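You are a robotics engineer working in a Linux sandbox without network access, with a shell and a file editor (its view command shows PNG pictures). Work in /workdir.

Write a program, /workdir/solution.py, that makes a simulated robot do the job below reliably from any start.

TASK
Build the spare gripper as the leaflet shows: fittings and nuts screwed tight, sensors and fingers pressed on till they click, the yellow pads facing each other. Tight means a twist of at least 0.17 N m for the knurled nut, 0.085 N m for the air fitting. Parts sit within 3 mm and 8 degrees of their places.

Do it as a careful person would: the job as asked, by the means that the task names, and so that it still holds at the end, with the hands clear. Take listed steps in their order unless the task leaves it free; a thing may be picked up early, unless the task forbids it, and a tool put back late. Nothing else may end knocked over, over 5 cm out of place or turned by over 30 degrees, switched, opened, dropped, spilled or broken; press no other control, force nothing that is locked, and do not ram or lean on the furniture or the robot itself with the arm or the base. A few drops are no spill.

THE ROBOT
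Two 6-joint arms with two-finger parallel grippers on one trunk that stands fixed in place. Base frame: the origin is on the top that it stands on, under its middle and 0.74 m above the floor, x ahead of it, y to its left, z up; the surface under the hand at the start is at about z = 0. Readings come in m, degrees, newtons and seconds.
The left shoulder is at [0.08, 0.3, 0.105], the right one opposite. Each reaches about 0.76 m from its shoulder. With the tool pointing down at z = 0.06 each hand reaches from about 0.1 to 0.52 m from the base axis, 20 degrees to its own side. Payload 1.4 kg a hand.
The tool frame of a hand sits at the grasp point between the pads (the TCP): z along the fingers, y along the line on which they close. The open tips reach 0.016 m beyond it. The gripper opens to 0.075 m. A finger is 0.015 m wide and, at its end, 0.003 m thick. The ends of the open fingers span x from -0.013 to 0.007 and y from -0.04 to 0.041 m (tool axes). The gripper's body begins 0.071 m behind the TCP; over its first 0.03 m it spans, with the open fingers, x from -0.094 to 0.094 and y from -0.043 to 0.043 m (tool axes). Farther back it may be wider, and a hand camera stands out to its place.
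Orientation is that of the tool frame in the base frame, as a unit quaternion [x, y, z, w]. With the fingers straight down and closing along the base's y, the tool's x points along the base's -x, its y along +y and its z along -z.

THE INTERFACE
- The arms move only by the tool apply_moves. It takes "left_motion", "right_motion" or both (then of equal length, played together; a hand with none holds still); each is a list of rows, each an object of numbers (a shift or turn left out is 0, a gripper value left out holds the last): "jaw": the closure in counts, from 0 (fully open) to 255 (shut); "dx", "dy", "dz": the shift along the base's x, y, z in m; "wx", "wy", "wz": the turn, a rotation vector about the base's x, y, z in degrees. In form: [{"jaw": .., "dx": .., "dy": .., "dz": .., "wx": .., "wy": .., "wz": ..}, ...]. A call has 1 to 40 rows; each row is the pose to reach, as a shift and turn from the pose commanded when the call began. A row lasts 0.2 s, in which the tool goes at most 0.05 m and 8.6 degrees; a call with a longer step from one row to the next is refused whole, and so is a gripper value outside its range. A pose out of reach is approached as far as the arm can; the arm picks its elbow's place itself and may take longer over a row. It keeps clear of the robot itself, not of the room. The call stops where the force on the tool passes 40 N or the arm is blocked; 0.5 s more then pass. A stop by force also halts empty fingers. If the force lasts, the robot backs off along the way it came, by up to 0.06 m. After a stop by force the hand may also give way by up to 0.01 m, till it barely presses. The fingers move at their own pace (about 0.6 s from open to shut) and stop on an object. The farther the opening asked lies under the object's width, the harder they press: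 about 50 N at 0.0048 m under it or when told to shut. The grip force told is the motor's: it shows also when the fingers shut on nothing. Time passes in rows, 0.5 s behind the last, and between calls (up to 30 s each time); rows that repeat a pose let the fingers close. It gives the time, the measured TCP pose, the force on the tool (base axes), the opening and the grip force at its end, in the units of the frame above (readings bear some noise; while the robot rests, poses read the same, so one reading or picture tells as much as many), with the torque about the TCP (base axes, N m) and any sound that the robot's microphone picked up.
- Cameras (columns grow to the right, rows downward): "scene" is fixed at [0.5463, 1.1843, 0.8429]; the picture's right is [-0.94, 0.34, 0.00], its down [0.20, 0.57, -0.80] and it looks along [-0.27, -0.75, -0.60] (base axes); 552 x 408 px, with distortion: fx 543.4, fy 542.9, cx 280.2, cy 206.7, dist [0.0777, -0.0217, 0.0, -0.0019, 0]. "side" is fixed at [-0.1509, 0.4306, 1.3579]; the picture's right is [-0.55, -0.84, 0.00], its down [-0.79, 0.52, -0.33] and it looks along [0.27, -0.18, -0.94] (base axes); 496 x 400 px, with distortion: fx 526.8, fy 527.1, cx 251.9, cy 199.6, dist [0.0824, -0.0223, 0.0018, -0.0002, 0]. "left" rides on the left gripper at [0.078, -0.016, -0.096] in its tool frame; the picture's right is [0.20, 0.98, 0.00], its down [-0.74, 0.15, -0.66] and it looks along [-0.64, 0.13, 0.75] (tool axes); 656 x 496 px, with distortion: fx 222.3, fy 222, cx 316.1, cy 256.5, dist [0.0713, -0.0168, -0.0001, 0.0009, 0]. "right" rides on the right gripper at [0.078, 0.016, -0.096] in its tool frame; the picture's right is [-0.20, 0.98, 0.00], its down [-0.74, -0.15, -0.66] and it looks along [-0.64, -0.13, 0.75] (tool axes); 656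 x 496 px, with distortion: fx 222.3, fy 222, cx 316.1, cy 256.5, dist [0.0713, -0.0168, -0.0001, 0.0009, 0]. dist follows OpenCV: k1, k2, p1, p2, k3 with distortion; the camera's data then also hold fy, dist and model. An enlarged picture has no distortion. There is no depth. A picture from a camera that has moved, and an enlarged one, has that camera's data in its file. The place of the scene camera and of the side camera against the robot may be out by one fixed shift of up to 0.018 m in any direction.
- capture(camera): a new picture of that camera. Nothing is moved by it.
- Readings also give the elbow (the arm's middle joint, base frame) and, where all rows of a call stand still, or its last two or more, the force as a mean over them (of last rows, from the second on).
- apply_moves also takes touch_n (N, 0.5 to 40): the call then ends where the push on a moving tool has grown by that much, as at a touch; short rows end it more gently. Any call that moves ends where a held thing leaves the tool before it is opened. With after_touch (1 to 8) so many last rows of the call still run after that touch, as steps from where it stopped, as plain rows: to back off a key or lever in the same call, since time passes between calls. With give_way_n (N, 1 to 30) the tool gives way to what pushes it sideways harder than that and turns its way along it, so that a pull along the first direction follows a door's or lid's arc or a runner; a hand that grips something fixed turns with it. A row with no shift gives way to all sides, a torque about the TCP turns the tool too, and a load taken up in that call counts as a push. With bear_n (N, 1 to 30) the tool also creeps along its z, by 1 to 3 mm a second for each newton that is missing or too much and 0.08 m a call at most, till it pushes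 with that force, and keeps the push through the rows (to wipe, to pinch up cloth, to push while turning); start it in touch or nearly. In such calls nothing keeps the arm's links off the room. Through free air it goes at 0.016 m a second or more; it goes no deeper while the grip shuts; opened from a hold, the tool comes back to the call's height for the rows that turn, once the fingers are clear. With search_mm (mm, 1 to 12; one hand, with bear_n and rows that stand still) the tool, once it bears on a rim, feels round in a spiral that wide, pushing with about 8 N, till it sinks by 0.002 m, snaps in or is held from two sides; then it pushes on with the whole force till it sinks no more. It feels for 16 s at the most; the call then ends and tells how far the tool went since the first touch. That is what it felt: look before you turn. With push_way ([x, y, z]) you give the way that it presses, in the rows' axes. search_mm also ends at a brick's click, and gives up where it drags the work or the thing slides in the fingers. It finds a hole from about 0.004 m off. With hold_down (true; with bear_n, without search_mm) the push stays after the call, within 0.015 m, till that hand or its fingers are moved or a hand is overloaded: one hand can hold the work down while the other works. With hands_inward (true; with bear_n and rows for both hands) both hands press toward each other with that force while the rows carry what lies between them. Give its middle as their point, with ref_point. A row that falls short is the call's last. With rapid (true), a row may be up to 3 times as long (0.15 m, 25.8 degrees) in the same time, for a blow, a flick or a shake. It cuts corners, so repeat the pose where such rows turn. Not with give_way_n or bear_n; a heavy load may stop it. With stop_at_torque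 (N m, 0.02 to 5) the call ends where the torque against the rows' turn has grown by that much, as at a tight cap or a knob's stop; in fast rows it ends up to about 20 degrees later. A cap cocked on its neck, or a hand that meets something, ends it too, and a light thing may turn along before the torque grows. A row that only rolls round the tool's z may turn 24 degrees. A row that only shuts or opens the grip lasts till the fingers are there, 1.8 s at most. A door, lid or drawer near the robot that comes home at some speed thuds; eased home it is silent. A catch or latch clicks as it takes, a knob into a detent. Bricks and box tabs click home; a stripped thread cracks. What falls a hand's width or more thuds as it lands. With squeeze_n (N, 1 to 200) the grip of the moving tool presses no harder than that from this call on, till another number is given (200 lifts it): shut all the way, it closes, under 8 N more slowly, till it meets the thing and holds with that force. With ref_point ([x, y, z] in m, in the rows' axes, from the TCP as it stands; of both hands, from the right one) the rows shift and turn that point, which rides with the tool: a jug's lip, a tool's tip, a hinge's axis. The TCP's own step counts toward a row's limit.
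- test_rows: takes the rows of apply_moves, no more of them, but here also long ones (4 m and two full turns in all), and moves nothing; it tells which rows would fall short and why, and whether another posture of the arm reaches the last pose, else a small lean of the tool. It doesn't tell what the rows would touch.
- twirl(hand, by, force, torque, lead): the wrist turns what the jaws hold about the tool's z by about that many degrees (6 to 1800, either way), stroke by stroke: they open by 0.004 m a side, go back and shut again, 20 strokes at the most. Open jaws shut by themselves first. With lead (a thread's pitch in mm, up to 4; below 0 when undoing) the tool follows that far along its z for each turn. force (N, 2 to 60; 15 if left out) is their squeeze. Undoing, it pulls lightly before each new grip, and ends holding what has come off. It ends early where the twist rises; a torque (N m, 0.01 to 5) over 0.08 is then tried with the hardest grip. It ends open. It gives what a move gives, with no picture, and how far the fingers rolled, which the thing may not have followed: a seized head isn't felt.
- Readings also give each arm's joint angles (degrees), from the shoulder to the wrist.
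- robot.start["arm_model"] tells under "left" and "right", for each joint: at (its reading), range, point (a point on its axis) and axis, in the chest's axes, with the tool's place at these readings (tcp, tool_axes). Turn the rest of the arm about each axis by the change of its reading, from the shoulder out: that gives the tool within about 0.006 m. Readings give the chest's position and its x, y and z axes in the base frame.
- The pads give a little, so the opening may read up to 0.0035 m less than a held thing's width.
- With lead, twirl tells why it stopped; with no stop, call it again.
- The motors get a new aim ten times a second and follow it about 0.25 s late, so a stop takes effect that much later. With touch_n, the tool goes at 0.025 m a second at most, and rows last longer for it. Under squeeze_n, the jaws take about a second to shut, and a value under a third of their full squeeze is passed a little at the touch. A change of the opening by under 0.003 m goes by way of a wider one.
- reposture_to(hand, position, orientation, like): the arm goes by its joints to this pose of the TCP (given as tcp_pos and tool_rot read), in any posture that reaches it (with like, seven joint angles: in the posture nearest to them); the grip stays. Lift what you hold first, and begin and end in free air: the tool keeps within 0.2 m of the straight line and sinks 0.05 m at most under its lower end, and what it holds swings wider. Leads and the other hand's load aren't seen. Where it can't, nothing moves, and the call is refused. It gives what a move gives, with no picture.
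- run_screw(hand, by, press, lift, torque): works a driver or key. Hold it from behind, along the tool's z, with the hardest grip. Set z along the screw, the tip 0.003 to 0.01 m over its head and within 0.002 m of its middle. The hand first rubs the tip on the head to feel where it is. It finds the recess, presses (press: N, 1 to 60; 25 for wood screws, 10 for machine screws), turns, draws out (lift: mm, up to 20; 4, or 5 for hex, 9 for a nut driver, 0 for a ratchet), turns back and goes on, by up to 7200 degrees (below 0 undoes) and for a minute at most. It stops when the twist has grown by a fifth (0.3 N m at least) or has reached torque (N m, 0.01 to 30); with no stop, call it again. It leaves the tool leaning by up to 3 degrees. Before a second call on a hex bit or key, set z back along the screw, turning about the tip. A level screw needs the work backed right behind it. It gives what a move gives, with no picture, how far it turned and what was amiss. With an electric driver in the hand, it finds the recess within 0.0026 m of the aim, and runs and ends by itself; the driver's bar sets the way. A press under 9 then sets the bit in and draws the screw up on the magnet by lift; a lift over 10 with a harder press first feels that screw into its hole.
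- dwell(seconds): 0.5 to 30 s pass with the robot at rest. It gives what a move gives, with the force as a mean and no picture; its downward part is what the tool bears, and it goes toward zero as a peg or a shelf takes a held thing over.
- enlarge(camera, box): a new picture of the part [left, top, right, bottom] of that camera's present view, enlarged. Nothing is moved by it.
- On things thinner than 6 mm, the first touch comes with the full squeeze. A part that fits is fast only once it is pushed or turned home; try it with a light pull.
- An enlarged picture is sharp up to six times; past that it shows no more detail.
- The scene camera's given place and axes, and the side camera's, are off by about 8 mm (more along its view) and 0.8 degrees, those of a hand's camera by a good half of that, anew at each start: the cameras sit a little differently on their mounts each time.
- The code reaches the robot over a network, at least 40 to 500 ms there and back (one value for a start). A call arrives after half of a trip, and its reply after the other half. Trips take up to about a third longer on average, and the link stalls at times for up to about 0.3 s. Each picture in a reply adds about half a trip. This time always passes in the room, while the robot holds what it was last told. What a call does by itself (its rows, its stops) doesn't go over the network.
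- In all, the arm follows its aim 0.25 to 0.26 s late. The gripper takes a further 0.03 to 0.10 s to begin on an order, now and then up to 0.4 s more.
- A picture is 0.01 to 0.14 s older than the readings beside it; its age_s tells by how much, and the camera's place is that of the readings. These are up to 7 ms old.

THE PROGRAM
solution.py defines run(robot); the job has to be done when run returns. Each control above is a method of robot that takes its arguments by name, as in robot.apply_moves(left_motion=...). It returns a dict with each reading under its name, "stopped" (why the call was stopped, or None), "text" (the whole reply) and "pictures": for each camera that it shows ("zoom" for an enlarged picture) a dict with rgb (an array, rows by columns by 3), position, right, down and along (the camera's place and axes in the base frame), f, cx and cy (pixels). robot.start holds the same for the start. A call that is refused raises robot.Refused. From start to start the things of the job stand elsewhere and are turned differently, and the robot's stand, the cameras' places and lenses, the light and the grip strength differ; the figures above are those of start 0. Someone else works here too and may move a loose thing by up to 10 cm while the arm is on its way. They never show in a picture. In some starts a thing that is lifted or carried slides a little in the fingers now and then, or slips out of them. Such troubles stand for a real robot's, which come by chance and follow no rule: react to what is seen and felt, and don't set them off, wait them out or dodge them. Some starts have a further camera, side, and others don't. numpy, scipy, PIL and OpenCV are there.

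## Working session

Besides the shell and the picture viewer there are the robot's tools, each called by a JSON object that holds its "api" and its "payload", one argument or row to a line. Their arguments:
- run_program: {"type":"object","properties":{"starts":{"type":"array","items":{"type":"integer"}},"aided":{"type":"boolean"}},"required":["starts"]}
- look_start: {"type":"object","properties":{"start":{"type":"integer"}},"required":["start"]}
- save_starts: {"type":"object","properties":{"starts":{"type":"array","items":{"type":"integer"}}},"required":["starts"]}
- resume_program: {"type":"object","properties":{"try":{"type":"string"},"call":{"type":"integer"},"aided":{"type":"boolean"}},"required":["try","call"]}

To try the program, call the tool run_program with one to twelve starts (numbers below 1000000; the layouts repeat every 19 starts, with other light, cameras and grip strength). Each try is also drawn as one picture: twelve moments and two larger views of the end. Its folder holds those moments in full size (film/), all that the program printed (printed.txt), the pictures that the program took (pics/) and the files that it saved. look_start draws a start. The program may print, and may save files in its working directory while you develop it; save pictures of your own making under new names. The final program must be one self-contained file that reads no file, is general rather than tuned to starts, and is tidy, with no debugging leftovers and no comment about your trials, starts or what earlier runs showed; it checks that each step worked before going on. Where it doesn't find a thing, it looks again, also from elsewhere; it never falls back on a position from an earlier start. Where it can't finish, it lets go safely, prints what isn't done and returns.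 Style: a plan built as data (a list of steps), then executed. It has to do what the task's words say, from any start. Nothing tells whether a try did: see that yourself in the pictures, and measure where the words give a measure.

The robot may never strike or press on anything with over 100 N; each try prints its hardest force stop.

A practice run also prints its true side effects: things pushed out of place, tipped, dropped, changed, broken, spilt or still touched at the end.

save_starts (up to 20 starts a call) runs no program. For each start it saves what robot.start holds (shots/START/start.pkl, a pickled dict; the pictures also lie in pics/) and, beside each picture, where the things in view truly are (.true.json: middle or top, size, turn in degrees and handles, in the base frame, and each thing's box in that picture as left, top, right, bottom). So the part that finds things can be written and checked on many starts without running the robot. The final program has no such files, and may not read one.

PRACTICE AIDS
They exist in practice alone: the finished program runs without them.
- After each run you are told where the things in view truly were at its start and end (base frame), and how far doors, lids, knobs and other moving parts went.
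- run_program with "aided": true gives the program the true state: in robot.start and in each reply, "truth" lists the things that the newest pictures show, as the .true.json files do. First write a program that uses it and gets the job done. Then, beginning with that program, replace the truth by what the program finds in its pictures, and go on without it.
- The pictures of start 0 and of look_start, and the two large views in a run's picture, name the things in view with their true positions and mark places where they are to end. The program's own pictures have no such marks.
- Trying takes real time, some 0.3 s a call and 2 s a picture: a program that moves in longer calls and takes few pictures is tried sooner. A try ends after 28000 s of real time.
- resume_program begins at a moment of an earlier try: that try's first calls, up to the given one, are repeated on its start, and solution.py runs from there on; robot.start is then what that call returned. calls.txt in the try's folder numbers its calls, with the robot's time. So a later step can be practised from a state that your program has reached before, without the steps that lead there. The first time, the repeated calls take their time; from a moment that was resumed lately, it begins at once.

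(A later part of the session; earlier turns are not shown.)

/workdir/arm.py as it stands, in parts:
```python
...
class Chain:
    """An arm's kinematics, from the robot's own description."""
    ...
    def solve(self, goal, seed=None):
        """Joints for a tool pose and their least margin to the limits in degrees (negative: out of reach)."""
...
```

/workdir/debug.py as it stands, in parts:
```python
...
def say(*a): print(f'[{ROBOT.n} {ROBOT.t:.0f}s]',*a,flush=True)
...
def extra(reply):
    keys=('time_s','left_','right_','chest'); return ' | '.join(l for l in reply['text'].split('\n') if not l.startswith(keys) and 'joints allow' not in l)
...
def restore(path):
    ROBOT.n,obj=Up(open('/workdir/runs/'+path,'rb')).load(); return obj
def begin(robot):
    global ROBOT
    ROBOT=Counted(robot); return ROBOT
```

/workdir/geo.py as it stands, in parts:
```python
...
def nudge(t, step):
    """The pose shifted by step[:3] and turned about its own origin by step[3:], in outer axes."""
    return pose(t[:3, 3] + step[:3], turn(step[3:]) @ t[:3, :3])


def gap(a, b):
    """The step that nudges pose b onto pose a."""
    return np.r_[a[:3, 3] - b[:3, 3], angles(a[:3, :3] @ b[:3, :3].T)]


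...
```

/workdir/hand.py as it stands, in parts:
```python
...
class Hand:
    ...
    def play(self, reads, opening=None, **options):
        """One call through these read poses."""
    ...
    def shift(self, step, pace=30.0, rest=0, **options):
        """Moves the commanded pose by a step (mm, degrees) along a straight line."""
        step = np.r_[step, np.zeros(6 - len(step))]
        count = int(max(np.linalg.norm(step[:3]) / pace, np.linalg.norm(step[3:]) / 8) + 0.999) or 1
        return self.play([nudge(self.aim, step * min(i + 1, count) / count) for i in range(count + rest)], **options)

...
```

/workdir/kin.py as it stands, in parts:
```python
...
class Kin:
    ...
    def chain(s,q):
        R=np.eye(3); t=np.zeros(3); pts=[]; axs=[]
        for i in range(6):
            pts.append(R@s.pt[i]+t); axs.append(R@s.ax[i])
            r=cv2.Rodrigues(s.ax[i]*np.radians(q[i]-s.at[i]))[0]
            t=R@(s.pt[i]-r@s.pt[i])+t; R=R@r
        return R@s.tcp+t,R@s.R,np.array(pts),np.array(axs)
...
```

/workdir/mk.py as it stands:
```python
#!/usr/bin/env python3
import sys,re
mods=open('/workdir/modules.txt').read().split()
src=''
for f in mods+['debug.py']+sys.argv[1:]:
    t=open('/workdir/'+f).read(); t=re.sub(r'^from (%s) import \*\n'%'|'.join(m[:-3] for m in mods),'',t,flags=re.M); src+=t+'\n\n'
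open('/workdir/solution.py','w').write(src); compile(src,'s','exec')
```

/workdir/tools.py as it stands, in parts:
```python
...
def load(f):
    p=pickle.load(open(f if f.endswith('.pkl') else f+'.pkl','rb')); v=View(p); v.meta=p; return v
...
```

{"api": "resume_program", "payload": {
  "try": "009_start2",
  "call": 75,
  "aided": true
}}

```text
start 2: the program ran to its end; ended at 108 s after 9 calls; force stops 0; side effects: gr fitting0 is still touched; picture: runs/011_start2/film.png
truly, at the start (base frame, m): gripper housing middle [0.276, 0.004, 0.03], turned 73.0 degrees; pinion middle [0.405, -0.069, 0.013], turned 113.0 degrees; gripper cover middle [0.405, 0.227, 0.016], turned -85.0 degrees; toothed jaw middle [0.197, 0.245, 0.018], turned 4.0 degrees; dowel pin middle [0.174, -0.221, 0.014], turned -32.0 degrees; toothed jaw middle [0.457, 0.39, 0.018], turned 141.0 degrees; dowel pin middle [0.363, -0.371, 0.014], turned 20.0 degrees; gripper finger middle [0.239, 0.156, 0.034], turned 162.0 degrees; knurled nut middle [0.307, -0.135, 0.009], turned 35.0 degrees; air fitting middle [0.304, -0.191, 0.018], turned 103.0 degrees; jaw sensor middle [0.263, -0.267, 0.024], turned -92.0 degrees; gripper finger middle [0.304, 0.294, 0.034], turned -160.0 degrees; knurled nut middle [0.587, -0.25, 0.009], turned -50.0 degrees; air fitting middle [0.195, -0.32, 0.018], turned 110.0 degrees; jaw sensor middle [0.311, -0.308, 0.024], turned -47.0 degrees; pin holder middle [0.4, -0.304, 0.013], turned -110.0 degrees
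truly, at the end (base frame, m): gripper housing middle [0.276, 0.004, 0.03], turned 73.0 degrees; pinion middle [0.405, -0.069, 0.013], turned 113.0 degrees; gripper cover middle [0.405, 0.227, 0.016], turned -85.0 degrees; toothed jaw middle [0.197, 0.245, 0.018], turned 4.0 degrees; dowel pin middle [0.174, -0.221, 0.014], turned -32.0 degrees; toothed jaw middle [0.457, 0.39, 0.018], turned 141.0 degrees; dowel pin middle [0.363, -0.371, 0.014], turned 20.0 degrees; gripper finger middle [0.239, 0.156, 0.034], turned 162.0 degrees; knurled nut middle [0.307, -0.135, 0.009], turned 35.0 degrees; air fitting middle [0.335, 0.01, 0.056], turned 84.0 degrees; jaw sensor middle [0.263, -0.267, 0.024], turned -92.0 degrees; gripper finger middle [0.304, 0.294, 0.034], turned -160.0 degrees; knurled nut middle [0.587, -0.25, 0.009], turned -50.0 degrees; air fitting middle [0.195, -0.32, 0.018], turned 110.0 degrees; jaw sensor middle [0.311, -0.308, 0.024], turned -47.0 degrees; cover rest middle [0.405, 0.227, 0.006], turned -85.0 degrees
[75 0s] start d [-0.22 -0.83 -2.34] tilt [-0.9   0.16] yaw 104.3 q [ 52.   39.   64.5  75.7  88.2 -47.5] f [0.8 1.5 5.1] tq [-0.01  0.02 -0.02] w 18.6 g 51 
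[76 0s] SEEN [-1.09  0.37 -1.88] tilt [-0.4  0.2] 0.63 0.66 sd [0.05 0.13 0.17 0.14 0.12 0.07]
[76 0s] [([0.276, 0.004, 0.03], 73.0, 0), ([0.332, 0.011, 0.056], 176.0, 1), ([0.195, -0.32, 0.018], 110.0, 0)]
[77 102s] search d [ 0.78  0.23 -3.31] tilt [-2.51  2.59] yaw 104.8 q [ 53.   36.1  69.6  71.1  90.  -47.2] f [-2.8 -3.5  8.1] tq [0.02 0.06 0.08] w 18.5 g 51 the right tool went since the first touch: [0.0, -0.0003, -0.0001]
[78 102s] SEEN [-1.16 -1.17 -2.14] tilt [-1.25  2.53] 0.65 0.65 sd [0.05 0.15 0.18 0.16 0.13 0.07]
[78 102s] [([0.276, 0.004, 0.03], 73.0, 0), ([0.332, 0.011, 0.056], 174.0, 4), ([0.195, -0.32, 0.018], 110.0, 0)]
[78 102s] CHECKPOINT found
[79 104s] roll d [ 0.17 -1.26 -3.2 ] tilt [-3.28  1.8 ] yaw 75.1 q [ 50.1  38.1  65.9  71.8  89.2 -20.5] f [ 2.3  0.9 12.5] tq [-0.05  0.05  0.08] w 18.5 g 50 
[80 105s] roll d [-0.58 -2.53 -3.01] tilt [-4.96  0.23] yaw 45.1 q [46.3 37.6 66.8 70.5 87.5  6. ] f [ 1.3  0.9 11.7] tq [-0.1  -0.06  0.05] w 18.5 g 50 
[81 106s] roll d [ 1.83 -2.84 -2.79] tilt [-7.33 -1.15] yaw 14.7 q [42.7 34.6 72.2 66.9 85.4 33. ] f [ 4.   1.6 11.9] tq [-0.18 -0.03 -0.02] w 18.5 g 51 
[82 106s] SEEN [-0.56 -4.81 -0.77] tilt [-6.99 -1.87] 0.7 0.69 sd [0.08 0.17 0.33 0.31 0.28 0.15]
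[82 106s] [([0.276, 0.004, 0.03], 73.0, 0), ([0.336, 0.009, 0.056], 84.0, 8), ([0.195, -0.32, 0.018], 110.0, 0)]
[83 108s] pull d [ 2.51 -1.97 -2.7 ] tilt [-7.45 -1.46] yaw 14.9 q [42.7 34.7 72.1 67.  85.1 32.9] f [-0.1 -2.   5.5] tq [-0.07 -0.09  0.02] w 18.5 g 51 
[84 108s] SEEN [ 0.05 -3.67 -0.72] tilt [-7.02 -2.27] 0.69 0.7 sd [0.08 0.18 0.33 0.32 0.28 0.15]
[84 108s] [([0.276, 0.004, 0.03], 73.0, 0), ([0.335, 0.01, 0.056], 84.0, 8), ([0.195, -0.32, 0.018], 110.0, 0)]
```

```bash
cd /workdir && for r in 003 004 005; do echo == $r; ls runs/${r}_start2 | head -20 | tr '\n' ' '; wc runs/${r}_start2/printed.txt; done; sed -n 1,200p runs/004_start2/printed.txt | cut -c1-200 | head -70; tail -40 runs/004_start2/solution.py
```

```text
== 003
c1.pkl c1.png calls.txt film film.png h1.pkl h1.png h2.pkl h2.png h3.pkl h3.png h4.pkl h4.png leaf.pkl leaf.png leaf0.pkl leaf0.png leaf1.pkl leaf1.png leaf2.pkl    9  273 1342 runs/003_start2/printed.txt
== 004
calls.txt film film.png leafR.pkl leafR.png leafR2.pkl leafR2.png p4.pkl p4.png pa.pkl pa.png pb.pkl pb.png pics printed.txt solution.py  19  96 954 runs/004_start2/printed.txt
== 005
air 0.pkl air 0.png air 1.pkl air 1.png calls.txt dowe0.pkl dowe0.png dowe1.pkl dowe1.png film film.png grip10.pkl grip10.png grip11.pkl grip11.png grip12.pkl grip12.png grip13.pkl grip13.png grip14.pkl  1  7 35 runs/005_start2/printed.txt
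unreachable [ 0.5672 -0.0701  0.2794] [ 29.3017  44.6657  20.      75.8274 109.5275  10.6855]
unreachable [ 0.5288 -0.0127  0.1738] [ 34.7173  53.4029  20.      75.8627 103.1954   9.5575]
Traceback (most recent call last):
  File "solution.py", line 124, in run
    Rr.zoom([0.57,0.2,0.05],0.12,'pc')
    ~~~~~~~^^^^^^^^^^^^^^^^^^^^^^^^^^^
  File "solution.py", line 107, in zoom
    return s.keep(s.r.enlarge(camera=s.n,box=b)['pictures']['zoom'],tag)
                  ~~~~~~~~~~~^^^^^^^^^^^^^^^^^^
Refused: 727 is not a number from 0 to 656
    def campose(s,target,az,el,dist,roll=0,uv=(0,-0.45)):
        a,e=np.radians([az,el]); d=np.array([np.cos(a)*np.cos(e),np.sin(a)*np.cos(e),-np.sin(e)])
        right=np.array([-np.sin(a),np.cos(a),0]); C=np.array([right,np.cross(d,right),d]).T@rz(roll)
        v=unit([uv[0],uv[1],1]); ax=np.cross(v,[0,0,1.]); C=C@rv(ax/max(np.linalg.norm(ax),1e-9)*np.arccos(v[2]))
        R=C@s.camR.T; return np.array(target)-d*dist-R@s.camp,R
    def cam(s):
        return Cam(dict(position=s.p+s.R@s.camp,**dict(zip(['right','down','along'],(s.R@s.camR).T)),f=222.3,fy=222,cx=316.1,cy=256.5,dist=[0.0713,-0.0168,0,0,0]))
    def zoom(s,target,size,tag):
        c=s.cam(); u,v=c.project(np.array(target)); h=size/2*222/((np.array(target)-c.pos)@c.R[:,2]); h=max(h,41)
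        b=[int(max(0,u-h*1.31)),int(max(0,v-h)),int(min(656,u+h*1.31)),int(min(496,v+h))]
        return s.keep(s.r.enlarge(camera=s.n,box=b)['pictures']['zoom'],tag)
    def snap(s,tag): return s.keep(s.r.capture(camera=s.n)['pictures'][s.n],tag)
    def keep(s,p,tag):
        p=dict(p); p.update(tcp=s.p,toolR=s.R,q=s.q,w=s.w,arm=s.n,truth=s.last.get('truth'))
        pickle.dump(p,open(tag+'.pkl','wb')); cv2.imwrite(tag+'.png',p['rgb'][:,:,::-1]); return p
    def log(s,tag=''):
        print(tag,'t',s.last['time_s'],'p',s.p,'err mm',np.round((s.p-s.cp)*1000,1),'deg',np.round(ang(s.R@s.cR.T),1),'f',s.f,'tq',s.t,'q',s.q,'w',s.w)
def run(robot):
    L=Arm(robot,'left'); Rr=Arm(robot,'right')
    T={}
    for t in robot.start['truth']: T.setdefault(t['name'],[]).append(np.array(t['centre']))
    L.line(L.cp+[0,0,0.03]); Rr.line(Rr.cp+[0,0,0.025])
    p,R=Rr.campose([0.66,-0.07,0.17],0,30,0.25); Rr.joint(p,R); Rr.snap('leafR')
    Rr.zoom([0.67,-0.075,0.20],0.1,'p4')
    p,R=Rr.campose([0.60,-0.0,0.05],10,40,0.25); Rr.joint(p,R); Rr.snap('leafR2')
    Rr.zoom([0.585,-0.01,0.05],0.12,'pa')
    Rr.zoom([0.585,0.10,0.05],0.12,'pb')
    Rr.zoom([0.57,0.2,0.05],0.12,'pc')
    Rr.zoom([0.62,0.2,0.13],0.12,'pd')
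    for nm,k,azs in [('pinion',0,[40]),('knurled nut',0,[30]),('air fitting',0,[30]),('jaw sensor',0,[10]),('dowel pin',1,[-10])]:
      H=T[nm][k]
      for i,(az,el,d) in enumerate([(azs[0],28,0.22),(azs[0],62,0.21)]):
        p,R=Rr.campose(H,az,el,d)
        if Rr.joint(p,R): Rr.zoom(H,0.05,f'{nm[:4]}{i}')
    Rr.joint(np.array([0.35,-0.3,0.14]),DOWN)
    for nm,k,azs in [('toothed jaw',1,[-40,10,70]),('gripper finger',1,[-70,-20,25,70]),('toothed jaw',0,[-85,-20])]:
      H=T[nm][k]
      for i,(az,el,d) in enumerate([(a,38,0.24) for a in azs]+[(azs[1],70,0.22)]):
        p,R=L.campose(H,az,el,d)
        if L.joint(p,R): L.zoom(H,0.05,f'{nm[:4]}{k}{i}')
```

```bash
cd /workdir && cat > x1.py <<'EOF'
def run(robot):
    robot=begin(robot); W=restore('009_start2/ck_over.pk')
    h=W['hands']['right']; log=[]; rng=np.random.default_rng(0)
    def rec(tag): log.append((tag,h.aim,h.read,h.joints,h.force,h.torque,robot.t))
    h.shift([0,0,25]); rec('up'); home=h.aim
    for i in range(3): h.shift([0,0,0]); rec('still')
    for d in [(0,0,-1),(0,0,1),(1,0,0),(-1,0,0),(0,1,0),(0,-1,0)]:
        for i in range(9): h.shift(np.array(d)*1.0); rec('step')
    for i in range(16):
        goal=nudge(home,np.r_[rng.uniform(-8,8,3),rng.uniform(-1,1,3)]); h.shift(gap(goal,h.aim),pace=2,rest=1); rec('slow')
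    for i in range(16):
        goal=nudge(home,np.r_[rng.uniform(-8,8,3),rng.uniform(-1,1,3)]); h.shift(gap(goal,h.aim)); rec('fast')
    for i in range(6):
        h.play([nudge(home,np.r_[rng.uniform(-8,8,2),20,0,0,0])]); rec('away'); h.play([nudge(home,np.r_[0,0,z,0,0,0]) for z in (20,16,12,8,4,2,0)]); rec('down')
    pickle.dump((log,h.chain.__dict__),open('log.pkl','wb'))
EOF
./mk.py x0.py x1.py
```

```text
(no output)
```

{"api": "resume_program", "payload": {
  "try": "009_start2",
  "call": 60,
  "aided": true
}}

```text
start 2: the program ran to its end; ended at 178 s after 102 calls; force stops 0; side effects: gr fitting0 is still touched; picture: runs/012_start2/film.png
truly, at the start (base frame, m): gripper housing middle [0.276, 0.004, 0.03], turned 73.0 degrees; pinion middle [0.405, -0.069, 0.013], turned 113.0 degrees; gripper cover middle [0.405, 0.227, 0.016], turned -85.0 degrees; toothed jaw middle [0.197, 0.245, 0.018], turned 4.0 degrees; dowel pin middle [0.174, -0.221, 0.014], turned -32.0 degrees; toothed jaw middle [0.457, 0.39, 0.018], turned 141.0 degrees; dowel pin middle [0.363, -0.371, 0.014], turned 20.0 degrees; gripper finger middle [0.239, 0.156, 0.034], turned 162.0 degrees; knurled nut middle [0.307, -0.135, 0.009], turned 35.0 degrees; air fitting middle [0.304, -0.191, 0.018], turned 103.0 degrees; jaw sensor middle [0.263, -0.267, 0.024], turned -92.0 degrees; gripper finger middle [0.304, 0.294, 0.034], turned -160.0 degrees; knurled nut middle [0.587, -0.25, 0.009], turned -50.0 degrees; air fitting middle [0.195, -0.32, 0.018], turned 110.0 degrees; jaw sensor middle [0.311, -0.308, 0.024], turned -47.0 degrees; pin holder middle [0.4, -0.304, 0.013], turned -110.0 degrees
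truly, at the end (base frame, m): gripper housing middle [0.276, 0.004, 0.03], turned 73.0 degrees; pinion middle [0.405, -0.069, 0.013], turned 113.0 degrees; gripper cover middle [0.405, 0.227, 0.016], turned -85.0 degrees; toothed jaw middle [0.197, 0.245, 0.018], turned 4.0 degrees; dowel pin middle [0.174, -0.221, 0.014], turned -32.0 degrees; toothed jaw middle [0.457, 0.39, 0.018], turned 141.0 degrees; gripper finger middle [0.239, 0.156, 0.034], turned 162.0 degrees; knurled nut middle [0.307, -0.135, 0.009], turned 35.0 degrees; air fitting middle [0.328, 0.01, 0.083], turned 160.0 degrees; jaw sensor middle [0.263, -0.267, 0.024], turned -92.0 degrees; gripper finger middle [0.304, 0.294, 0.034], turned -160.0 degrees; knurled nut middle [0.587, -0.25, 0.009], turned -50.0 degrees; air fitting middle [0.195, -0.32, 0.018], turned 110.0 degrees; jaw sensor middle [0.311, -0.308, 0.024], turned -47.0 degrees; cover rest middle [0.405, 0.227, 0.006], turned -85.0 degrees; orange load plug middle [0.448, 0.459, 0.028], turned 0.0 degrees
```

```bash
cd /workdir && cat > an1.py <<'EOF'
import pickle,sys
from arm import *
np.set_printoptions(precision=2,suppress=True,linewidth=220,sign=' ',floatmode='fixed')
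log,cd=pickle.load(open(sys.argv[1],'rb')); ch=Chain.__new__(Chain); ch.__dict__=cd
q0=log[0][3]; last=None
for tag,aim,read,q,f,tq,t in log:
    qc=ch.solve(aim,q)[0]; qr=ch.solve(read,q)[0]
    if last is None: last=(qc,qr)
    print(f'{tag:5}',gap(read,aim)[:3],'dc',qc-last[0],'dq',qr-last[1],'lag',qc-qr,f)
    last=(qc,qr)
EOF
python3 an1.py runs/012_start2/log.pkl
```

```text
up    [-0.85 -1.15  0.75] dc [ 0.00  0.00  0.00  0.00  0.00  0.00] dq [ 0.00  0.00  0.00  0.00  0.00  0.00] lag [ 0.11  0.18 -0.13 -0.19  0.22 -0.26] [-1.40 -1.20 -1.60]
still [-1.05 -1.05  0.75] dc [-0.00  0.00 -0.00  0.00 -0.00 -0.00] dq [ 0.03 -0.01  0.02 -0.01  0.00  0.03] lag [ 0.09  0.20 -0.15 -0.17  0.22 -0.29] [-0.90 -1.00 -1.20]
still [-1.05 -1.05  0.75] dc [ 0.00  0.00  0.00  0.00  0.00  0.00] dq [ 0.00  0.00  0.00  0.00  0.00  0.00] lag [ 0.09  0.20 -0.15 -0.17  0.22 -0.29] [-1.10 -1.50 -1.80]
still [-1.05 -1.05  0.75] dc [ 0.00  0.00  0.00  0.00  0.00  0.00] dq [ 0.00  0.00  0.00  0.00  0.00  0.00] lag [ 0.09  0.20 -0.15 -0.17  0.22 -0.29] [-0.40 -1.20 -1.10]
step  [-0.65 -0.75  1.95] dc [-0.00 -0.05  0.31 -0.26 -0.00 -0.00] dq [-0.00 -0.32  0.46 -0.48  0.01 -0.16] lag [ 0.09  0.47 -0.30  0.04  0.21 -0.13] [ 1.10  2.50  1.10]
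step  [-0.75 -1.35  2.65] dc [-0.00 -0.05  0.31 -0.26 -0.00  0.00] dq [-0.04  0.27 -0.36  0.43 -0.01 -0.05] lag [ 0.13  0.15  0.37 -0.65  0.22 -0.08] [-3.80 -3.70 -2.40]
step  [-1.25 -0.45  3.35] dc [-0.00 -0.05  0.31 -0.26 -0.00 -0.00] dq [ 0.12  0.11 -0.12  0.01  0.00  0.12] lag [ 0.01 -0.01  0.80 -0.92  0.22 -0.20] [-1.40 -1.20 -0.60]
step  [-0.45 -0.75  4.25] dc [ 0.00 -0.04  0.31 -0.26  0.00  0.00] dq [-0.06 -0.23  0.39 -0.39  0.12 -0.06] lag [ 0.07  0.17  0.72 -0.79  0.10 -0.15] [ 4.40  5.10  2.90]
step  [-0.65 -0.55  4.45] dc [-0.00 -0.04  0.29 -0.26  0.00 -0.00] dq [-0.01 -0.03  0.22 -0.19 -0.11 -0.01] lag [ 0.07  0.16  0.79 -0.85  0.21 -0.14] [ 0.90  0.00  0.50]
step  [-1.35  0.25  4.55] dc [-0.00 -0.04  0.30 -0.26 -0.00  0.00] dq [ 0.14  0.02  0.17 -0.20  0.00  0.14] lag [-0.06  0.10  0.91 -0.91  0.21 -0.28] [ 4.20  4.70  2.80]
step  [-0.65 -0.45  3.15] dc [ 0.00 -0.04  0.30 -0.26 -0.00  0.00] dq [-0.13  0.01  0.55 -0.44 -0.00 -0.13] lag [ 0.07  0.05  0.66 -0.73  0.22 -0.15] [ 1.30  1.00  0.90]
step  [-1.05 -1.55  2.05] dc [ 0.00 -0.04  0.29 -0.25  0.00  0.00] dq [-0.01 -0.13  0.75 -0.38  0.11 -0.01] lag [ 0.07  0.15  0.21 -0.60  0.11 -0.13] [-2.70 -1.20 -2.20]
step  [-1.45 -1.65  0.05] dc [ 0.00 -0.03  0.28 -0.25  0.00  0.00] dq [ 0.03  0.09  0.57 -0.43 -0.01  0.03] lag [ 0.04  0.03 -0.08 -0.43  0.12 -0.16] [ 1.00  1.40  0.20]
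step  [-1.75 -1.55 -0.95] dc [-0.00  0.03 -0.29  0.25  0.00 -0.00] dq [-0.01  0.11 -0.19  0.19 -0.12 -0.01] lag [ 0.05 -0.05 -0.18 -0.36  0.24 -0.15] [ 0.10 -0.20 -0.60]
step  [-2.25 -0.35 -0.75] dc [-0.00  0.04 -0.29  0.25  0.00 -0.00] dq [ 0.16  0.07 -0.40  0.22  0.00 -0.00] lag [-0.11 -0.08 -0.06 -0.33  0.24 -0.15] [-5.50 -6.50 -4.60]
step  [-0.75 -0.15 -1.05] dc [ 0.00  0.04 -0.29  0.25 -0.00 -0.00] dq [-0.14 -0.22  0.16 -0.39  0.02 -0.06] lag [ 0.03  0.17 -0.51  0.32  0.22 -0.10] [-0.90 -1.50 -1.30]
step  [-0.95 -0.35 -0.25] dc [-0.00  0.04 -0.30  0.26 -0.00 -0.00] dq [ 0.00 -0.02 -0.38  0.40 -0.00  0.00] lag [ 0.02  0.24 -0.43  0.18  0.22 -0.10] [-0.50 -2.00 -1.30]
step  [-0.35  0.75  2.45] dc [-0.00  0.04 -0.30  0.26 -0.00 -0.00] dq [ 0.07  0.12 -1.07  0.61  0.13  0.16] lag [-0.05  0.16  0.34 -0.17  0.09 -0.26] [-1.80 -2.20 -1.00]
step  [-0.25  0.85  1.55] dc [ 0.00  0.05 -0.31  0.26  0.00 -0.00] dq [-0.05  0.05 -0.12  0.07 -0.11 -0.04] lag [-0.00  0.16  0.15  0.02  0.20 -0.22] [-1.10 -0.90 -1.00]
step  [-0.45  0.65  2.35] dc [-0.00  0.04 -0.30  0.26 -0.00  0.00] dq [ 0.05 -0.00 -0.40  0.40  0.11  0.05] lag [-0.05  0.21  0.24 -0.12  0.09 -0.27] [-0.60 -1.50 -1.90]
step  [-0.45  0.75  1.35] dc [ 0.00  0.05 -0.31  0.26  0.00 -0.00] dq [-0.04  0.02 -0.05  0.03 -0.11 -0.03] lag [-0.01  0.23 -0.02  0.12  0.20 -0.23] [-0.90 -1.30 -1.30]
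step  [-0.85  0.55  1.15] dc [ 0.00  0.05 -0.31  0.26  0.00 -0.00] dq [ 0.07 -0.09 -0.02  0.11  0.12  0.07] lag [-0.08  0.37 -0.31  0.27  0.09 -0.30] [-1.20 -1.00 -1.40]
step  [-0.15  0.45  1.75] dc [-0.10  0.21 -0.35  0.15 -0.00 -0.10] dq [-0.18  0.20 -0.48  0.18  0.00 -0.18] lag [-0.00  0.38 -0.18  0.24  0.09 -0.22] [ 3.50  4.50  0.70]
step  [-1.65  0.35  1.45] dc [-0.10  0.20 -0.34  0.14 -0.00 -0.10] dq [ 0.04  0.01  0.06  0.04 -0.00  0.04] lag [-0.15  0.57 -0.59  0.34  0.09 -0.36] [-1.60 -0.60 -1.30]
step  [-1.45  0.35  1.45] dc [-0.10  0.21 -0.37  0.15  0.00 -0.10] dq [-0.12  0.56 -0.93  0.60 -0.01 -0.13] lag [-0.12  0.22 -0.02 -0.10  0.10 -0.34] [-6.20 -6.90 -3.60]
step  [-1.25  0.65  2.05] dc [-0.10  0.21 -0.36  0.15 -0.00 -0.10] dq [-0.14  0.05 -0.25 -0.02 -0.11 -0.13] lag [-0.09  0.39 -0.13  0.07  0.21 -0.30] [-1.90 -0.70 -1.20]
step  [-1.55  0.85  2.55] dc [-0.10  0.21 -0.36  0.15 -0.00 -0.10] dq [-0.05  0.23 -0.51  0.28 -0.00 -0.05] lag [-0.13  0.37  0.02 -0.06  0.21 -0.35] [-1.60 -1.80 -1.10]
step  [-1.85  0.85  3.15] dc [-0.10  0.21 -0.37  0.16 -0.00 -0.10] dq [-0.07  0.19 -0.46  0.27 -0.00 -0.07] lag [-0.16  0.39  0.11 -0.17  0.21 -0.38] [-1.30 -2.00 -1.30]
step  [-1.85  1.55  2.85] dc [-0.10  0.22 -0.38  0.16 -0.00 -0.10] dq [-0.00  0.39 -0.59  0.20  0.11 -0.00] lag [-0.26  0.22  0.32 -0.21  0.09 -0.48] [-2.60 -3.70 -2.30]
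step  [-1.85  1.95  3.25] dc [-0.10  0.22 -0.37  0.16 -0.00 -0.10] dq [-0.11  0.35 -0.71  0.36 -0.12 -0.11] lag [-0.25  0.09  0.66 -0.41  0.21 -0.47] [-1.30 -1.40  0.00]
step  [-1.85  1.65  3.55] dc [-0.10  0.23 -0.39  0.16  0.00 -0.10] dq [-0.08  0.16 -0.34  0.18  0.11 -0.08] lag [-0.27  0.15  0.60 -0.43  0.09 -0.48] [-1.90 -2.10 -0.10]
step  [-1.75  2.95  3.75] dc [ 0.10 -0.22  0.38 -0.16  0.00  0.10] dq [ 0.21 -0.02 -0.02 -0.08  0.00  0.05] lag [-0.37 -0.05  1.00 -0.51  0.09 -0.43] [ 5.30  5.40  2.00]
step  [-0.75  0.95  2.05] dc [ 0.10 -0.22  0.38 -0.16  0.00  0.10] dq [-0.17  0.03  0.39  0.04 -0.01 -0.02] lag [-0.10 -0.30  1.00 -0.71  0.10 -0.31] [ 0.10  0.40 -0.10]
step  [-0.75  0.35  0.35] dc [ 0.10 -0.21  0.37 -0.16  0.00  0.10] dq [ 0.05  0.00  0.42 -0.09 -0.01  0.04] lag [-0.05 -0.52  0.94 -0.78  0.11 -0.25] [ 0.20  1.60  0.10]
step  [-0.85 -1.05 -0.35] dc [ 0.10 -0.21  0.36 -0.15  0.00  0.10] dq [-0.05 -0.34  0.75 -0.19 -0.12 -0.05] lag [ 0.10 -0.40  0.56 -0.75  0.23 -0.10] [ 0.80  1.70  0.70]
step  [-0.35 -1.55 -0.35] dc [ 0.10 -0.21  0.36 -0.15 -0.00  0.10] dq [ 0.05 -0.24  0.43 -0.18  0.11  0.05] lag [ 0.15 -0.37  0.49 -0.72  0.12 -0.05] [ 1.40  2.00  1.10]
step  [-1.15 -1.55 -0.35] dc [ 0.10 -0.21  0.37 -0.16  0.00  0.10] dq [ 0.19 -0.09  0.19  0.13 -0.01  0.03] lag [ 0.06 -0.49  0.68 -1.01  0.13  0.02] [-4.10 -5.90 -3.40]
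step  [ 0.05 -1.45  0.15] dc [ 0.10 -0.21  0.35 -0.15 -0.00  0.10] dq [-0.01 -0.22  0.24 -0.24  0.01 -0.01] lag [ 0.17 -0.48  0.79 -0.91  0.12  0.13] [ 2.70  3.10  0.80]
step  [-0.15 -1.35 -0.05] dc [ 0.10 -0.21  0.35 -0.15  0.00  0.10] dq [ 0.13 -0.24  0.45 -0.22 -0.00  0.13] lag [ 0.14 -0.45  0.69 -0.84  0.12  0.10] [ 0.60  1.20  2.00]
step  [-0.35 -1.15 -0.75] dc [ 0.10 -0.20  0.35 -0.14  0.00  0.10] dq [ 0.14 -0.24  0.56 -0.33 -0.00  0.14] lag [ 0.10 -0.42  0.47 -0.65  0.12  0.07] [ 1.40  2.30  0.60]
step  [-0.15 -1.85 -0.25] dc [ 0.08  0.26 -0.44  0.18 -0.00  0.08] dq [-0.04  0.14 -0.37  0.23 -0.11 -0.04] lag [ 0.22 -0.30  0.41 -0.70  0.24  0.18] [-1.40 -3.20 -1.60]
step  [ 0.55 -0.55  3.15] dc [ 0.08  0.26 -0.43  0.17  0.00  0.08] dq [ 0.16  0.15 -1.10  0.37  0.13  0.17] lag [ 0.14 -0.20  1.07 -0.90  0.10  0.09] [-4.80 -7.00 -3.30]
step  [ 0.35 -0.35  3.35] dc [ 0.08  0.27 -0.45  0.19  0.00  0.08] dq [ 0.12 -0.19  0.24 -0.40  0.01  0.13] lag [ 0.10  0.26  0.37 -0.31  0.09  0.05] [ 0.50  0.40 -0.50]
step  [-0.35 -0.55  3.05] dc [ 0.08  0.27 -0.46  0.19 -0.00  0.08] dq [ 0.09  0.21 -0.29  0.19 -0.12  0.09] lag [ 0.09  0.33  0.20 -0.31  0.21  0.04] [-0.40 -2.00 -0.40]
step  [ 0.35 -1.25  3.55] dc [ 0.08  0.27 -0.46  0.19  0.00  0.08] dq [-0.05  0.10 -0.29  0.08  0.00 -0.04] lag [ 0.21  0.49  0.03 -0.21  0.21  0.16] [-1.30 -1.20 -0.70]
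step  [ 0.75 -1.65  3.55] dc [ 0.08  0.27 -0.47  0.19  0.00  0.08] dq [ 0.01  0.25 -0.43  0.18  0.00  0.01] lag [ 0.29  0.52 -0.01 -0.19  0.21  0.23] [-0.40 -2.20 -1.30]
step  [ 1.25 -0.45  3.65] dc [ 0.08  0.29 -0.50  0.21 -0.00  0.08] dq [ 0.16  0.73 -1.27  0.54  0.12  0.16] lag [ 0.20  0.07  0.76 -0.52  0.09  0.14] [-2.50 -2.10 -2.40]
step  [ 0.95 -0.35  2.95] dc [ 0.08  0.28 -0.48  0.20  0.00  0.08] dq [ 0.07  0.19 -0.19 -0.01 -0.11  0.07] lag [ 0.20  0.15  0.47 -0.31  0.20  0.15] [-1.90 -3.10 -1.90]
step  [ 0.55 -0.65  3.55] dc [ 0.08  0.28 -0.49  0.20  0.00  0.08] dq [ 0.09  0.15 -0.40  0.25  0.00  0.10] lag [ 0.18  0.28  0.39 -0.35  0.20  0.13] [-1.20 -1.50 -1.80]
step  [ 0.65  0.45  3.45] dc [-0.08 -0.28  0.49 -0.20 -0.00 -0.08] dq [ 0.04 -0.12  0.24 -0.22  0.12  0.04] lag [ 0.06  0.12  0.64 -0.33  0.08  0.01] [-0.20 -0.90 -0.50]
step  [ 0.45  0.15  2.75] dc [-0.08 -0.28  0.48 -0.20 -0.00 -0.08] dq [-0.14 -0.10  0.34 -0.02 -0.13  0.02] lag [ 0.12 -0.06  0.78 -0.51  0.21 -0.09] [ 1.00  1.00  0.20]
step  [-0.75 -0.25  0.35] dc [-0.08 -0.27  0.47 -0.19 -0.00 -0.08] dq [ 0.05  0.03  0.58 -0.03  0.09  0.04] lag [ 0.00 -0.36  0.67 -0.67  0.12 -0.20] [ 1.00  1.10 -0.40]
step  [-1.15 -0.85 -0.45] dc [-0.08 -0.27  0.47 -0.19  0.00 -0.08] dq [-0.09 -0.25  0.64 -0.16 -0.01 -0.09] lag [ 0.01 -0.38  0.49 -0.70  0.13 -0.19] [ 1.70  3.60  1.00]
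step  [-0.95 -0.25 -0.75] dc [-0.08 -0.27  0.47 -0.19 -0.00 -0.08] dq [-0.05 -0.08  0.22 -0.13  0.00 -0.05] lag [-0.02 -0.57  0.75 -0.76  0.13 -0.22] [ 2.00  2.00  1.30]
step  [-2.55 -0.75 -0.75] dc [-0.08 -0.27  0.46 -0.19  0.00 -0.08] dq [ 0.05 -0.74  1.27 -0.53 -0.00  0.05] lag [-0.14 -0.10 -0.07 -0.42  0.13 -0.34] [ 1.10  2.40  1.10]
step  [-2.65 -1.45 -1.05] dc [-0.08 -0.27  0.46 -0.19 -0.00 -0.08] dq [-0.17 -0.33  0.64 -0.19 -0.12 -0.17] lag [-0.05 -0.03 -0.25 -0.42  0.25 -0.25] [ 1.50  1.70  1.10]
step  [-2.75 -0.45 -1.15] dc [-0.08 -0.26  0.45 -0.18 -0.00 -0.08] dq [ 0.05  0.13 -0.18  0.16  0.11  0.05] lag [-0.18 -0.43  0.38 -0.77  0.14 -0.38] [ 1.50  2.10  0.60]
step  [-1.95 -0.85 -0.25] dc [-0.08 -0.26  0.43 -0.17  0.00 -0.08] dq [-0.19 -0.63  0.82 -0.53  0.02 -0.18] lag [-0.07 -0.06 -0.00 -0.41  0.12 -0.27] [ 4.10  5.90  1.00]
slow  [-2.44 -0.96  1.60] dc [-0.42  0.59  0.85 -0.25  0.11 -1.25] dq [-0.42 -0.10  1.51 -0.70 -0.01 -1.33] lag [-0.07  0.63 -0.67  0.03  0.25 -0.19] [ 0.60  0.40 -0.10]
slow  [ 0.24  0.18  3.66] dc [ 0.09  0.54 -3.06  1.02 -1.14  1.91] dq [ 0.11  1.10 -4.46  1.59 -0.63  1.77] lag [-0.09  0.06  0.74 -0.53 -0.26 -0.05] [-2.00 -1.00  0.00]
slow  [-1.17  0.62  1.08] dc [-0.90 -0.34  0.14  1.52  0.87 -1.99] dq [-0.96 -0.12  0.34  1.45  0.30 -1.73] lag [-0.03 -0.16  0.54 -0.46  0.31 -0.31] [-1.80 -0.40 -0.10]
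slow  [ 0.95 -0.61  2.20] dc [ 1.56 -1.04  4.36 -3.52  0.35  1.35] dq [ 1.23 -0.38  3.03 -2.46  0.32  1.07] lag [ 0.30 -0.82  1.87 -1.53  0.34 -0.03] [ 0.30  0.70  0.00]
slow  [-1.60  1.42  0.70] dc [-0.98 -0.14 -3.59  2.44 -1.08 -0.98] dq [-0.32 -0.62 -2.43  1.44 -0.52 -0.55] lag [-0.35 -0.35  0.70 -0.52 -0.22 -0.46] [-1.10 -1.40 -1.80]
slow  [-2.77 -0.77 -0.91] dc [ 0.06 -0.07  3.36 -3.11  0.58  0.74] dq [-0.16 -0.47  4.41 -3.36  0.10  0.24] lag [-0.13  0.06 -0.35 -0.27  0.25  0.04] [ 1.20  1.10  1.00]
slow  [-0.23 -0.78  0.91] dc [ 1.11  3.09 -8.12  5.62  0.38  1.08] dq [ 0.83  1.68 -6.25  3.76  0.38  1.09] lag [ 0.14  1.47 -2.21  1.59  0.25  0.03] [-0.90 -2.50 -1.30]
slow  [-1.66  1.15 -0.31] dc [-0.88 -4.36  9.26 -6.13 -0.12 -1.48] dq [-0.56 -2.07  5.82 -3.49 -0.02 -0.97] lag [-0.19 -0.81  1.24 -1.04  0.15 -0.49] [ 5.20  7.20  1.40]
slow  [ 0.60 -0.77  2.06] dc [ 1.30  3.41 -7.04  5.38 -0.22  2.43] dq [ 0.99  2.13 -5.53  4.15 -0.03  2.04] lag [ 0.12  0.46 -0.28  0.20 -0.04 -0.10] [-1.70 -1.40 -1.40]
slow  [-3.13  1.55 -1.05] dc [-1.15 -4.54  8.73 -5.82  0.35 -1.14] dq [-0.67 -3.06  7.11 -4.36  0.13 -0.51] lag [-0.36 -1.01  1.34 -1.27  0.17 -0.73] [ 0.40  1.50  0.70]
slow  [-2.23  0.58  2.40] dc [ 0.09  0.56  0.45 -0.55  0.15 -1.15] dq [-0.08 -0.69  1.61 -1.47  0.13 -1.45] lag [-0.19  0.24  0.18 -0.35  0.19 -0.43] [-0.60 -1.10 -1.40]
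slow  [ 0.96 -0.12  4.51] dc [ 1.33  4.04 -7.68  4.77  0.06  0.82] dq [ 0.93  3.81 -7.85  4.59 -0.02  0.35] lag [ 0.22  0.46  0.35 -0.17  0.27  0.05] [-0.70 -2.90 -1.60]
slow  [-1.30  0.08  2.55] dc [-0.51  0.24 -1.02  0.28 -0.37 -0.65] dq [-0.13  0.63 -1.12  0.61 -0.01 -0.14] lag [-0.16  0.07  0.45 -0.49 -0.10 -0.46] [-2.00 -0.80 -0.40]
slow  [-0.44  1.89  0.13] dc [-1.45 -0.41 -0.26  0.48  0.05 -1.03] dq [-1.40  0.25 -0.84  0.51  0.00 -1.23] lag [-0.21 -0.59  1.03 -0.53 -0.05 -0.26] [-0.10  0.50 -0.40]
slow  [-0.09 -0.90 -0.33] dc [ 1.25 -2.35  4.05 -2.94  0.13  1.36] dq [ 0.96 -2.22  4.01 -2.39  0.02  1.05] lag [ 0.08 -0.72  1.08 -1.07  0.05  0.05] [ 5.40  6.10  1.80]
slow  [-1.19 -1.03  3.52] dc [-0.98  3.77 -3.89  1.35 -1.29 -1.44] dq [-0.77  2.67 -2.95  0.74 -0.94 -1.02] lag [-0.13  0.37  0.14 -0.46 -0.30 -0.36] [-0.60 -0.40 -1.00]
fast  [ 1.07 -1.71 -0.79] dc [ 1.49 -2.44  1.00  0.78  0.86  2.94] dq [ 0.95 -2.24  1.57  0.15  0.14  2.18] lag [ 0.40  0.17 -0.44  0.18  0.42  0.39] [ 3.10  4.50  1.20]
fast  [-2.78 -1.32  4.79] dc [-0.88  1.76 -0.64 -0.65  0.39 -2.29] dq [-0.47  1.69 -1.77  0.71  0.43 -1.54] lag [-0.01  0.24  0.70 -1.19  0.38 -0.35] [-5.70 -5.30 -2.40]
fast  [ 2.00 -1.86 -0.98] dc [ 0.94 -1.19  0.93  1.34  0.17  2.78] dq [ 0.47 -0.50  1.11  0.63  0.28  2.08] lag [ 0.46 -0.45  0.52 -0.48  0.27  0.35] [ 1.90  1.80  0.10]
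fast  [-7.18  1.45 -3.41] dc [-1.52  2.04 -4.71  2.80 -0.21 -1.63] dq [-0.27 -0.09 -0.52  0.16 -0.08 -0.43] lag [-0.78  1.68 -3.67  2.16  0.15 -0.85] [ 0.00  0.30 -1.00]
fast  [-5.96 -0.93 -3.90] dc [ 0.71 -4.04  6.63 -4.10  0.31  0.36] dq [ 0.40 -3.96  6.53 -3.94  0.30  0.10] lag [-0.48  1.61 -3.57  1.99  0.16 -0.59] [ 5.40  6.80  2.10]
fast  [-8.16 -0.56  0.66] dc [-1.17  1.32  0.94 -1.38 -0.18 -1.80] dq [-0.89  0.57  1.13 -1.33 -0.02 -1.30] lag [-0.76  2.36 -3.76  1.94  0.00 -1.08] [-0.60 -0.50 -0.40]
fast  [-5.01  0.29 -0.06] dc [ 0.37  1.39 -3.03  1.73 -0.52  0.23] dq [ 0.27  1.94 -3.70  1.75 -0.11  0.03] lag [-0.67  1.82 -3.09  1.91 -0.40 -0.88] [ 4.50  4.00  2.30]
fast  [-6.50  1.24 -3.69] dc [-0.65 -0.25 -0.61  0.60 -0.27  0.31] dq [-0.47  0.05 -0.25  0.42 -0.46  0.03] lag [-0.85  1.52 -3.44  2.10 -0.21 -0.60] [ 0.30  1.20 -0.30]
fast  [-6.56 -0.80 -5.34] dc [ 1.82 -1.46  4.30 -3.76  0.40  0.45] dq [ 1.50 -1.33  4.41 -3.69  0.03  0.62] lag [-0.54  1.38 -3.55  2.03  0.16 -0.77] [-2.00 -3.40 -1.80]
fast  [-7.31 -0.29 -4.81] dc [ 0.12 -3.16  5.20 -1.95  0.44  0.37] dq [ 0.23 -2.85  4.52 -1.43  0.33  0.22] lag [-0.65  1.08 -2.87  1.50  0.26 -0.62] [ 2.70  4.00  1.40]
fast  [-7.65  2.63 -2.08] dc [-1.66  4.03 -9.47  6.52  0.56 -1.11] dq [-1.38  2.78 -8.03  5.08  0.69 -0.73] lag [-0.93  2.33 -4.30  2.94  0.14 -1.01] [-5.20 -4.90 -3.30]
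fast  [-5.57  0.33 -2.06] dc [ 1.82  1.19 -1.81  0.07 -0.14  0.95] dq [ 1.42  1.73 -2.61  0.85 -0.10  0.78] lag [-0.54  1.80 -3.50  2.16  0.10 -0.84] [-2.50 -3.60 -1.50]
fast  [-7.85  1.78 -5.36] dc [-1.65 -2.30  5.31 -4.03 -0.93 -0.29] dq [-1.12 -1.07  4.09 -3.03 -0.46 -0.06] lag [-1.07  0.57 -2.28  1.16 -0.36 -1.06] [ 2.70  4.60  2.00]
fast  [-7.33 -0.24 -1.83] dc [ 0.12  2.63 -5.71  3.93 -0.91 -1.01] dq [-0.26  0.74 -3.41  2.41 -1.26 -0.91] lag [-0.69  2.46 -4.58  2.69 -0.02 -1.16] [-5.40 -5.90 -2.80]
fast  [-9.02  0.10 -5.11] dc [-0.51 -2.54  6.38 -3.68  0.69  0.65] dq [-0.33 -1.70  5.69 -3.05  0.54  0.31] lag [-0.87  1.61 -3.89  2.06  0.13 -0.82] [ 5.40  6.10  2.80]
fast  [-7.08 -1.51 -4.73] dc [ 2.00  0.73 -2.74  1.47  0.94  1.27] dq [ 1.65 -0.01 -1.63  0.60  0.86  1.00] lag [-0.53  2.36 -5.00  2.93  0.22 -0.55] [-3.80 -6.50 -2.90]
away  [-8.33 -0.67 -7.55] dc [-1.41 -1.12 -2.49  4.14 -0.40 -1.35] dq [-1.11 -1.16 -1.72  3.71 -0.16 -1.20] lag [-0.82  2.40 -5.77  3.37 -0.01 -0.71] [-4.80 -4.40 -3.50]
down  [-6.65 -0.95 -1.45] dc [ 0.57  0.38  3.98 -4.38  0.00  0.57] dq [ 0.35  0.93  1.62 -2.79  0.01  0.68] lag [-0.60  1.85 -3.41  1.79 -0.02 -0.82] [ 0.90  0.70 -0.40]
away  [-7.96  1.21 -4.15] dc [ -0.69   3.72 -11.08   7.38  -0.00  -0.69] dq [-0.37  1.85 -7.19  4.44  0.03 -0.61] lag [-0.92  3.72 -7.31  4.73 -0.06 -0.90] [ 3.40  4.30  2.10]
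down  [-6.95 -0.55 -3.65] dc [ 0.69 -3.72 11.08 -7.38  0.00  0.69] dq [ 0.42 -1.57  7.26 -4.56 -0.04  0.81] lag [-0.65  1.57 -3.48  1.91 -0.01 -1.02] [ 5.20  5.10  1.70]
away  [-7.85  0.19 -5.95] dc [ 1.16  0.91 -6.18  5.24  0.00  1.16] dq [ 1.34  0.01 -4.12  3.73  0.03  1.19] lag [-0.84  2.47 -5.55  3.41 -0.04 -1.05] [-1.50 -3.10 -2.90]
down  [-8.75 -0.35 -4.15] dc [-1.16 -0.91  6.19 -5.24 -0.00 -1.16] dq [-1.14 -0.17  4.51 -3.86 -0.04 -0.99] lag [-0.85  1.73 -3.87  2.03 -0.01 -1.22] [ 1.10  1.80  0.10]
away  [-9.90  0.82 -4.15] dc [ -0.66   3.81 -11.23   7.44  -0.00  -0.66] dq [-0.44  1.82 -7.76  5.04  0.04 -0.59] lag [-1.07  3.72 -7.34  4.43 -0.05 -1.29] [-5.70 -7.40 -3.60]
down  [-7.15 -0.25 -4.15] dc [ 0.66 -3.81 11.23 -7.44  0.00  0.66] dq [ 0.30 -1.66  7.49 -5.04 -0.04  0.28] lag [-0.71  1.57 -3.60  2.02 -0.01 -0.92] [ 0.90  2.30  1.20]
away  [-6.97  0.85 -7.45] dc [-0.11 -0.66 -3.50  4.17 -0.00 -0.11] dq [ 0.01 -0.58 -2.85  3.54  0.11  0.01] lag [-0.83  1.49 -4.26  2.65 -0.12 -1.03] [-1.10 -1.70 -1.80]
down  [-6.75 -1.05 -4.55] dc [ 0.11  0.66  3.50 -4.17  0.00  0.11] dq [-0.09  0.62  2.90 -3.51 -0.00  0.07] lag [-0.63  1.53 -3.65  1.99 -0.12 -1.00] [ 1.50  2.30  0.90]
away  [-8.01  0.23 -5.95] dc [-0.67  0.65 -5.73  5.10 -0.00 -0.67] dq [-0.47  0.11 -4.49  4.27 -0.11 -0.63] lag [-0.83  2.07 -4.89  2.82 -0.01 -1.04] [-3.50 -3.00 -2.40]
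down  [-6.75 -1.25 -3.75] dc [ 0.67 -0.65  5.73 -5.10  0.00  0.67] dq [ 0.46 -0.28  4.57 -4.30  0.12  0.62] lag [-0.62  1.70 -3.73  2.02 -0.13 -0.99] [-2.70 -4.00 -1.70]
```

```bash
cd /workdir && cat > x1.py <<'EOF'
def run(robot):
    robot=begin(robot); W=restore('009_start2/ck_over.pk')
    h=W['hands']['right']; log=[]; rng=np.random.default_rng(0)
    def rec(tag):
        log.append((tag,h.aim,h.read,h.joints,h.force,h.torque,robot.t))
        t=' | '.join(l for l in h.reply['text'].split('\n') if not l.startswith(('time_s','left_','right_','chest')))
        if t and len(log)<4 or extra(h.reply): say(tag,t,h.reply['stopped'])
    h.shift([0,0,25]); rec('up'); home=h.aim
    for i in range(8):
        h.shift([0,0,-1]); rec('step'); h.shift([0,0,0]); rec('still')
    for i in range(8):
        h.shift([0,0,1],rest=4); rec('rest')
    for i in range(8):
        h.shift([1,0,0],pace=0.25); rec('ramp')
    for i in range(8):
        h.shift([0,0,0.01]); rec('tiny')
    for i in range(10):
        goal=nudge(home,np.r_[rng.uniform(-8,8,3),rng.uniform(-1,1,3)]); h.shift(gap(goal,h.aim)); rec('fast'); h.shift([0,0,0]); rec('still')
    pickle.dump((log,h.chain.__dict__),open('log.pkl','wb'))
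EOF
./mk.py x0.py x1.py; sed -i "s/print(f'{tag:5}',gap(read,aim)\[:3\],/print(f'{tag:5}',gap(read,aim)[:3],q.round(1),/; s/'dq',qr-last\[1\],//" an1.py
```

```text
(no output)
```

{"api": "resume_program", "payload": {
  "try": "009_start2",
  "call": 60,
  "aided": true
}}

```text
start 2: the program ran to its end; ended at 129 s after 61 calls; force stops 0; side effects: gr fitting0 is still touched; picture: runs/013_start2/film.png
truly, at the start (base frame, m): gripper housing middle [0.276, 0.004, 0.03], turned 73.0 degrees; pinion middle [0.405, -0.069, 0.013], turned 113.0 degrees; gripper cover middle [0.405, 0.227, 0.016], turned -85.0 degrees; toothed jaw middle [0.197, 0.245, 0.018], turned 4.0 degrees; dowel pin middle [0.174, -0.221, 0.014], turned -32.0 degrees; toothed jaw middle [0.457, 0.39, 0.018], turned 141.0 degrees; dowel pin middle [0.363, -0.371, 0.014], turned 20.0 degrees; gripper finger middle [0.239, 0.156, 0.034], turned 162.0 degrees; knurled nut middle [0.307, -0.135, 0.009], turned 35.0 degrees; air fitting middle [0.304, -0.191, 0.018], turned 103.0 degrees; jaw sensor middle [0.263, -0.267, 0.024], turned -92.0 degrees; gripper finger middle [0.304, 0.294, 0.034], turned -160.0 degrees; knurled nut middle [0.587, -0.25, 0.009], turned -50.0 degrees; air fitting middle [0.195, -0.32, 0.018], turned 110.0 degrees; jaw sensor middle [0.311, -0.308, 0.024], turned -47.0 degrees; pin holder middle [0.4, -0.304, 0.013], turned -110.0 degrees
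truly, at the end (base frame, m): gripper housing middle [0.276, 0.004, 0.03], turned 73.0 degrees; pinion middle [0.405, -0.069, 0.013], turned 113.0 degrees; gripper cover middle [0.405, 0.227, 0.016], turned -85.0 degrees; toothed jaw middle [0.197, 0.245, 0.018], turned 4.0 degrees; dowel pin middle [0.174, -0.221, 0.014], turned -32.0 degrees; toothed jaw middle [0.457, 0.39, 0.018], turned 141.0 degrees; dowel pin middle [0.363, -0.371, 0.014], turned 20.0 degrees; gripper finger middle [0.239, 0.156, 0.034], turned 162.0 degrees; knurled nut middle [0.307, -0.135, 0.009], turned 35.0 degrees; air fitting middle [0.327, 0.007, 0.084], turned 171.0 degrees; jaw sensor middle [0.263, -0.267, 0.024], turned -92.0 degrees; gripper finger middle [0.304, 0.294, 0.034], turned -160.0 degrees; knurled nut middle [0.587, -0.25, 0.009], turned -50.0 degrees; air fitting middle [0.195, -0.32, 0.018], turned 110.0 degrees; jaw sensor middle [0.311, -0.308, 0.024], turned -47.0 degrees; cover rest middle [0.405, 0.227, 0.006], turned -85.0 degrees
[61 71s] up right joints allow a turn about the tool's z of: [40.0, -70.0] None
[62 72s] step right joints allow a turn about the tool's z of: [170.0, -70.0] None
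[63 72s] still right joints allow a turn about the tool's z of: [170.0, -70.0] None
```

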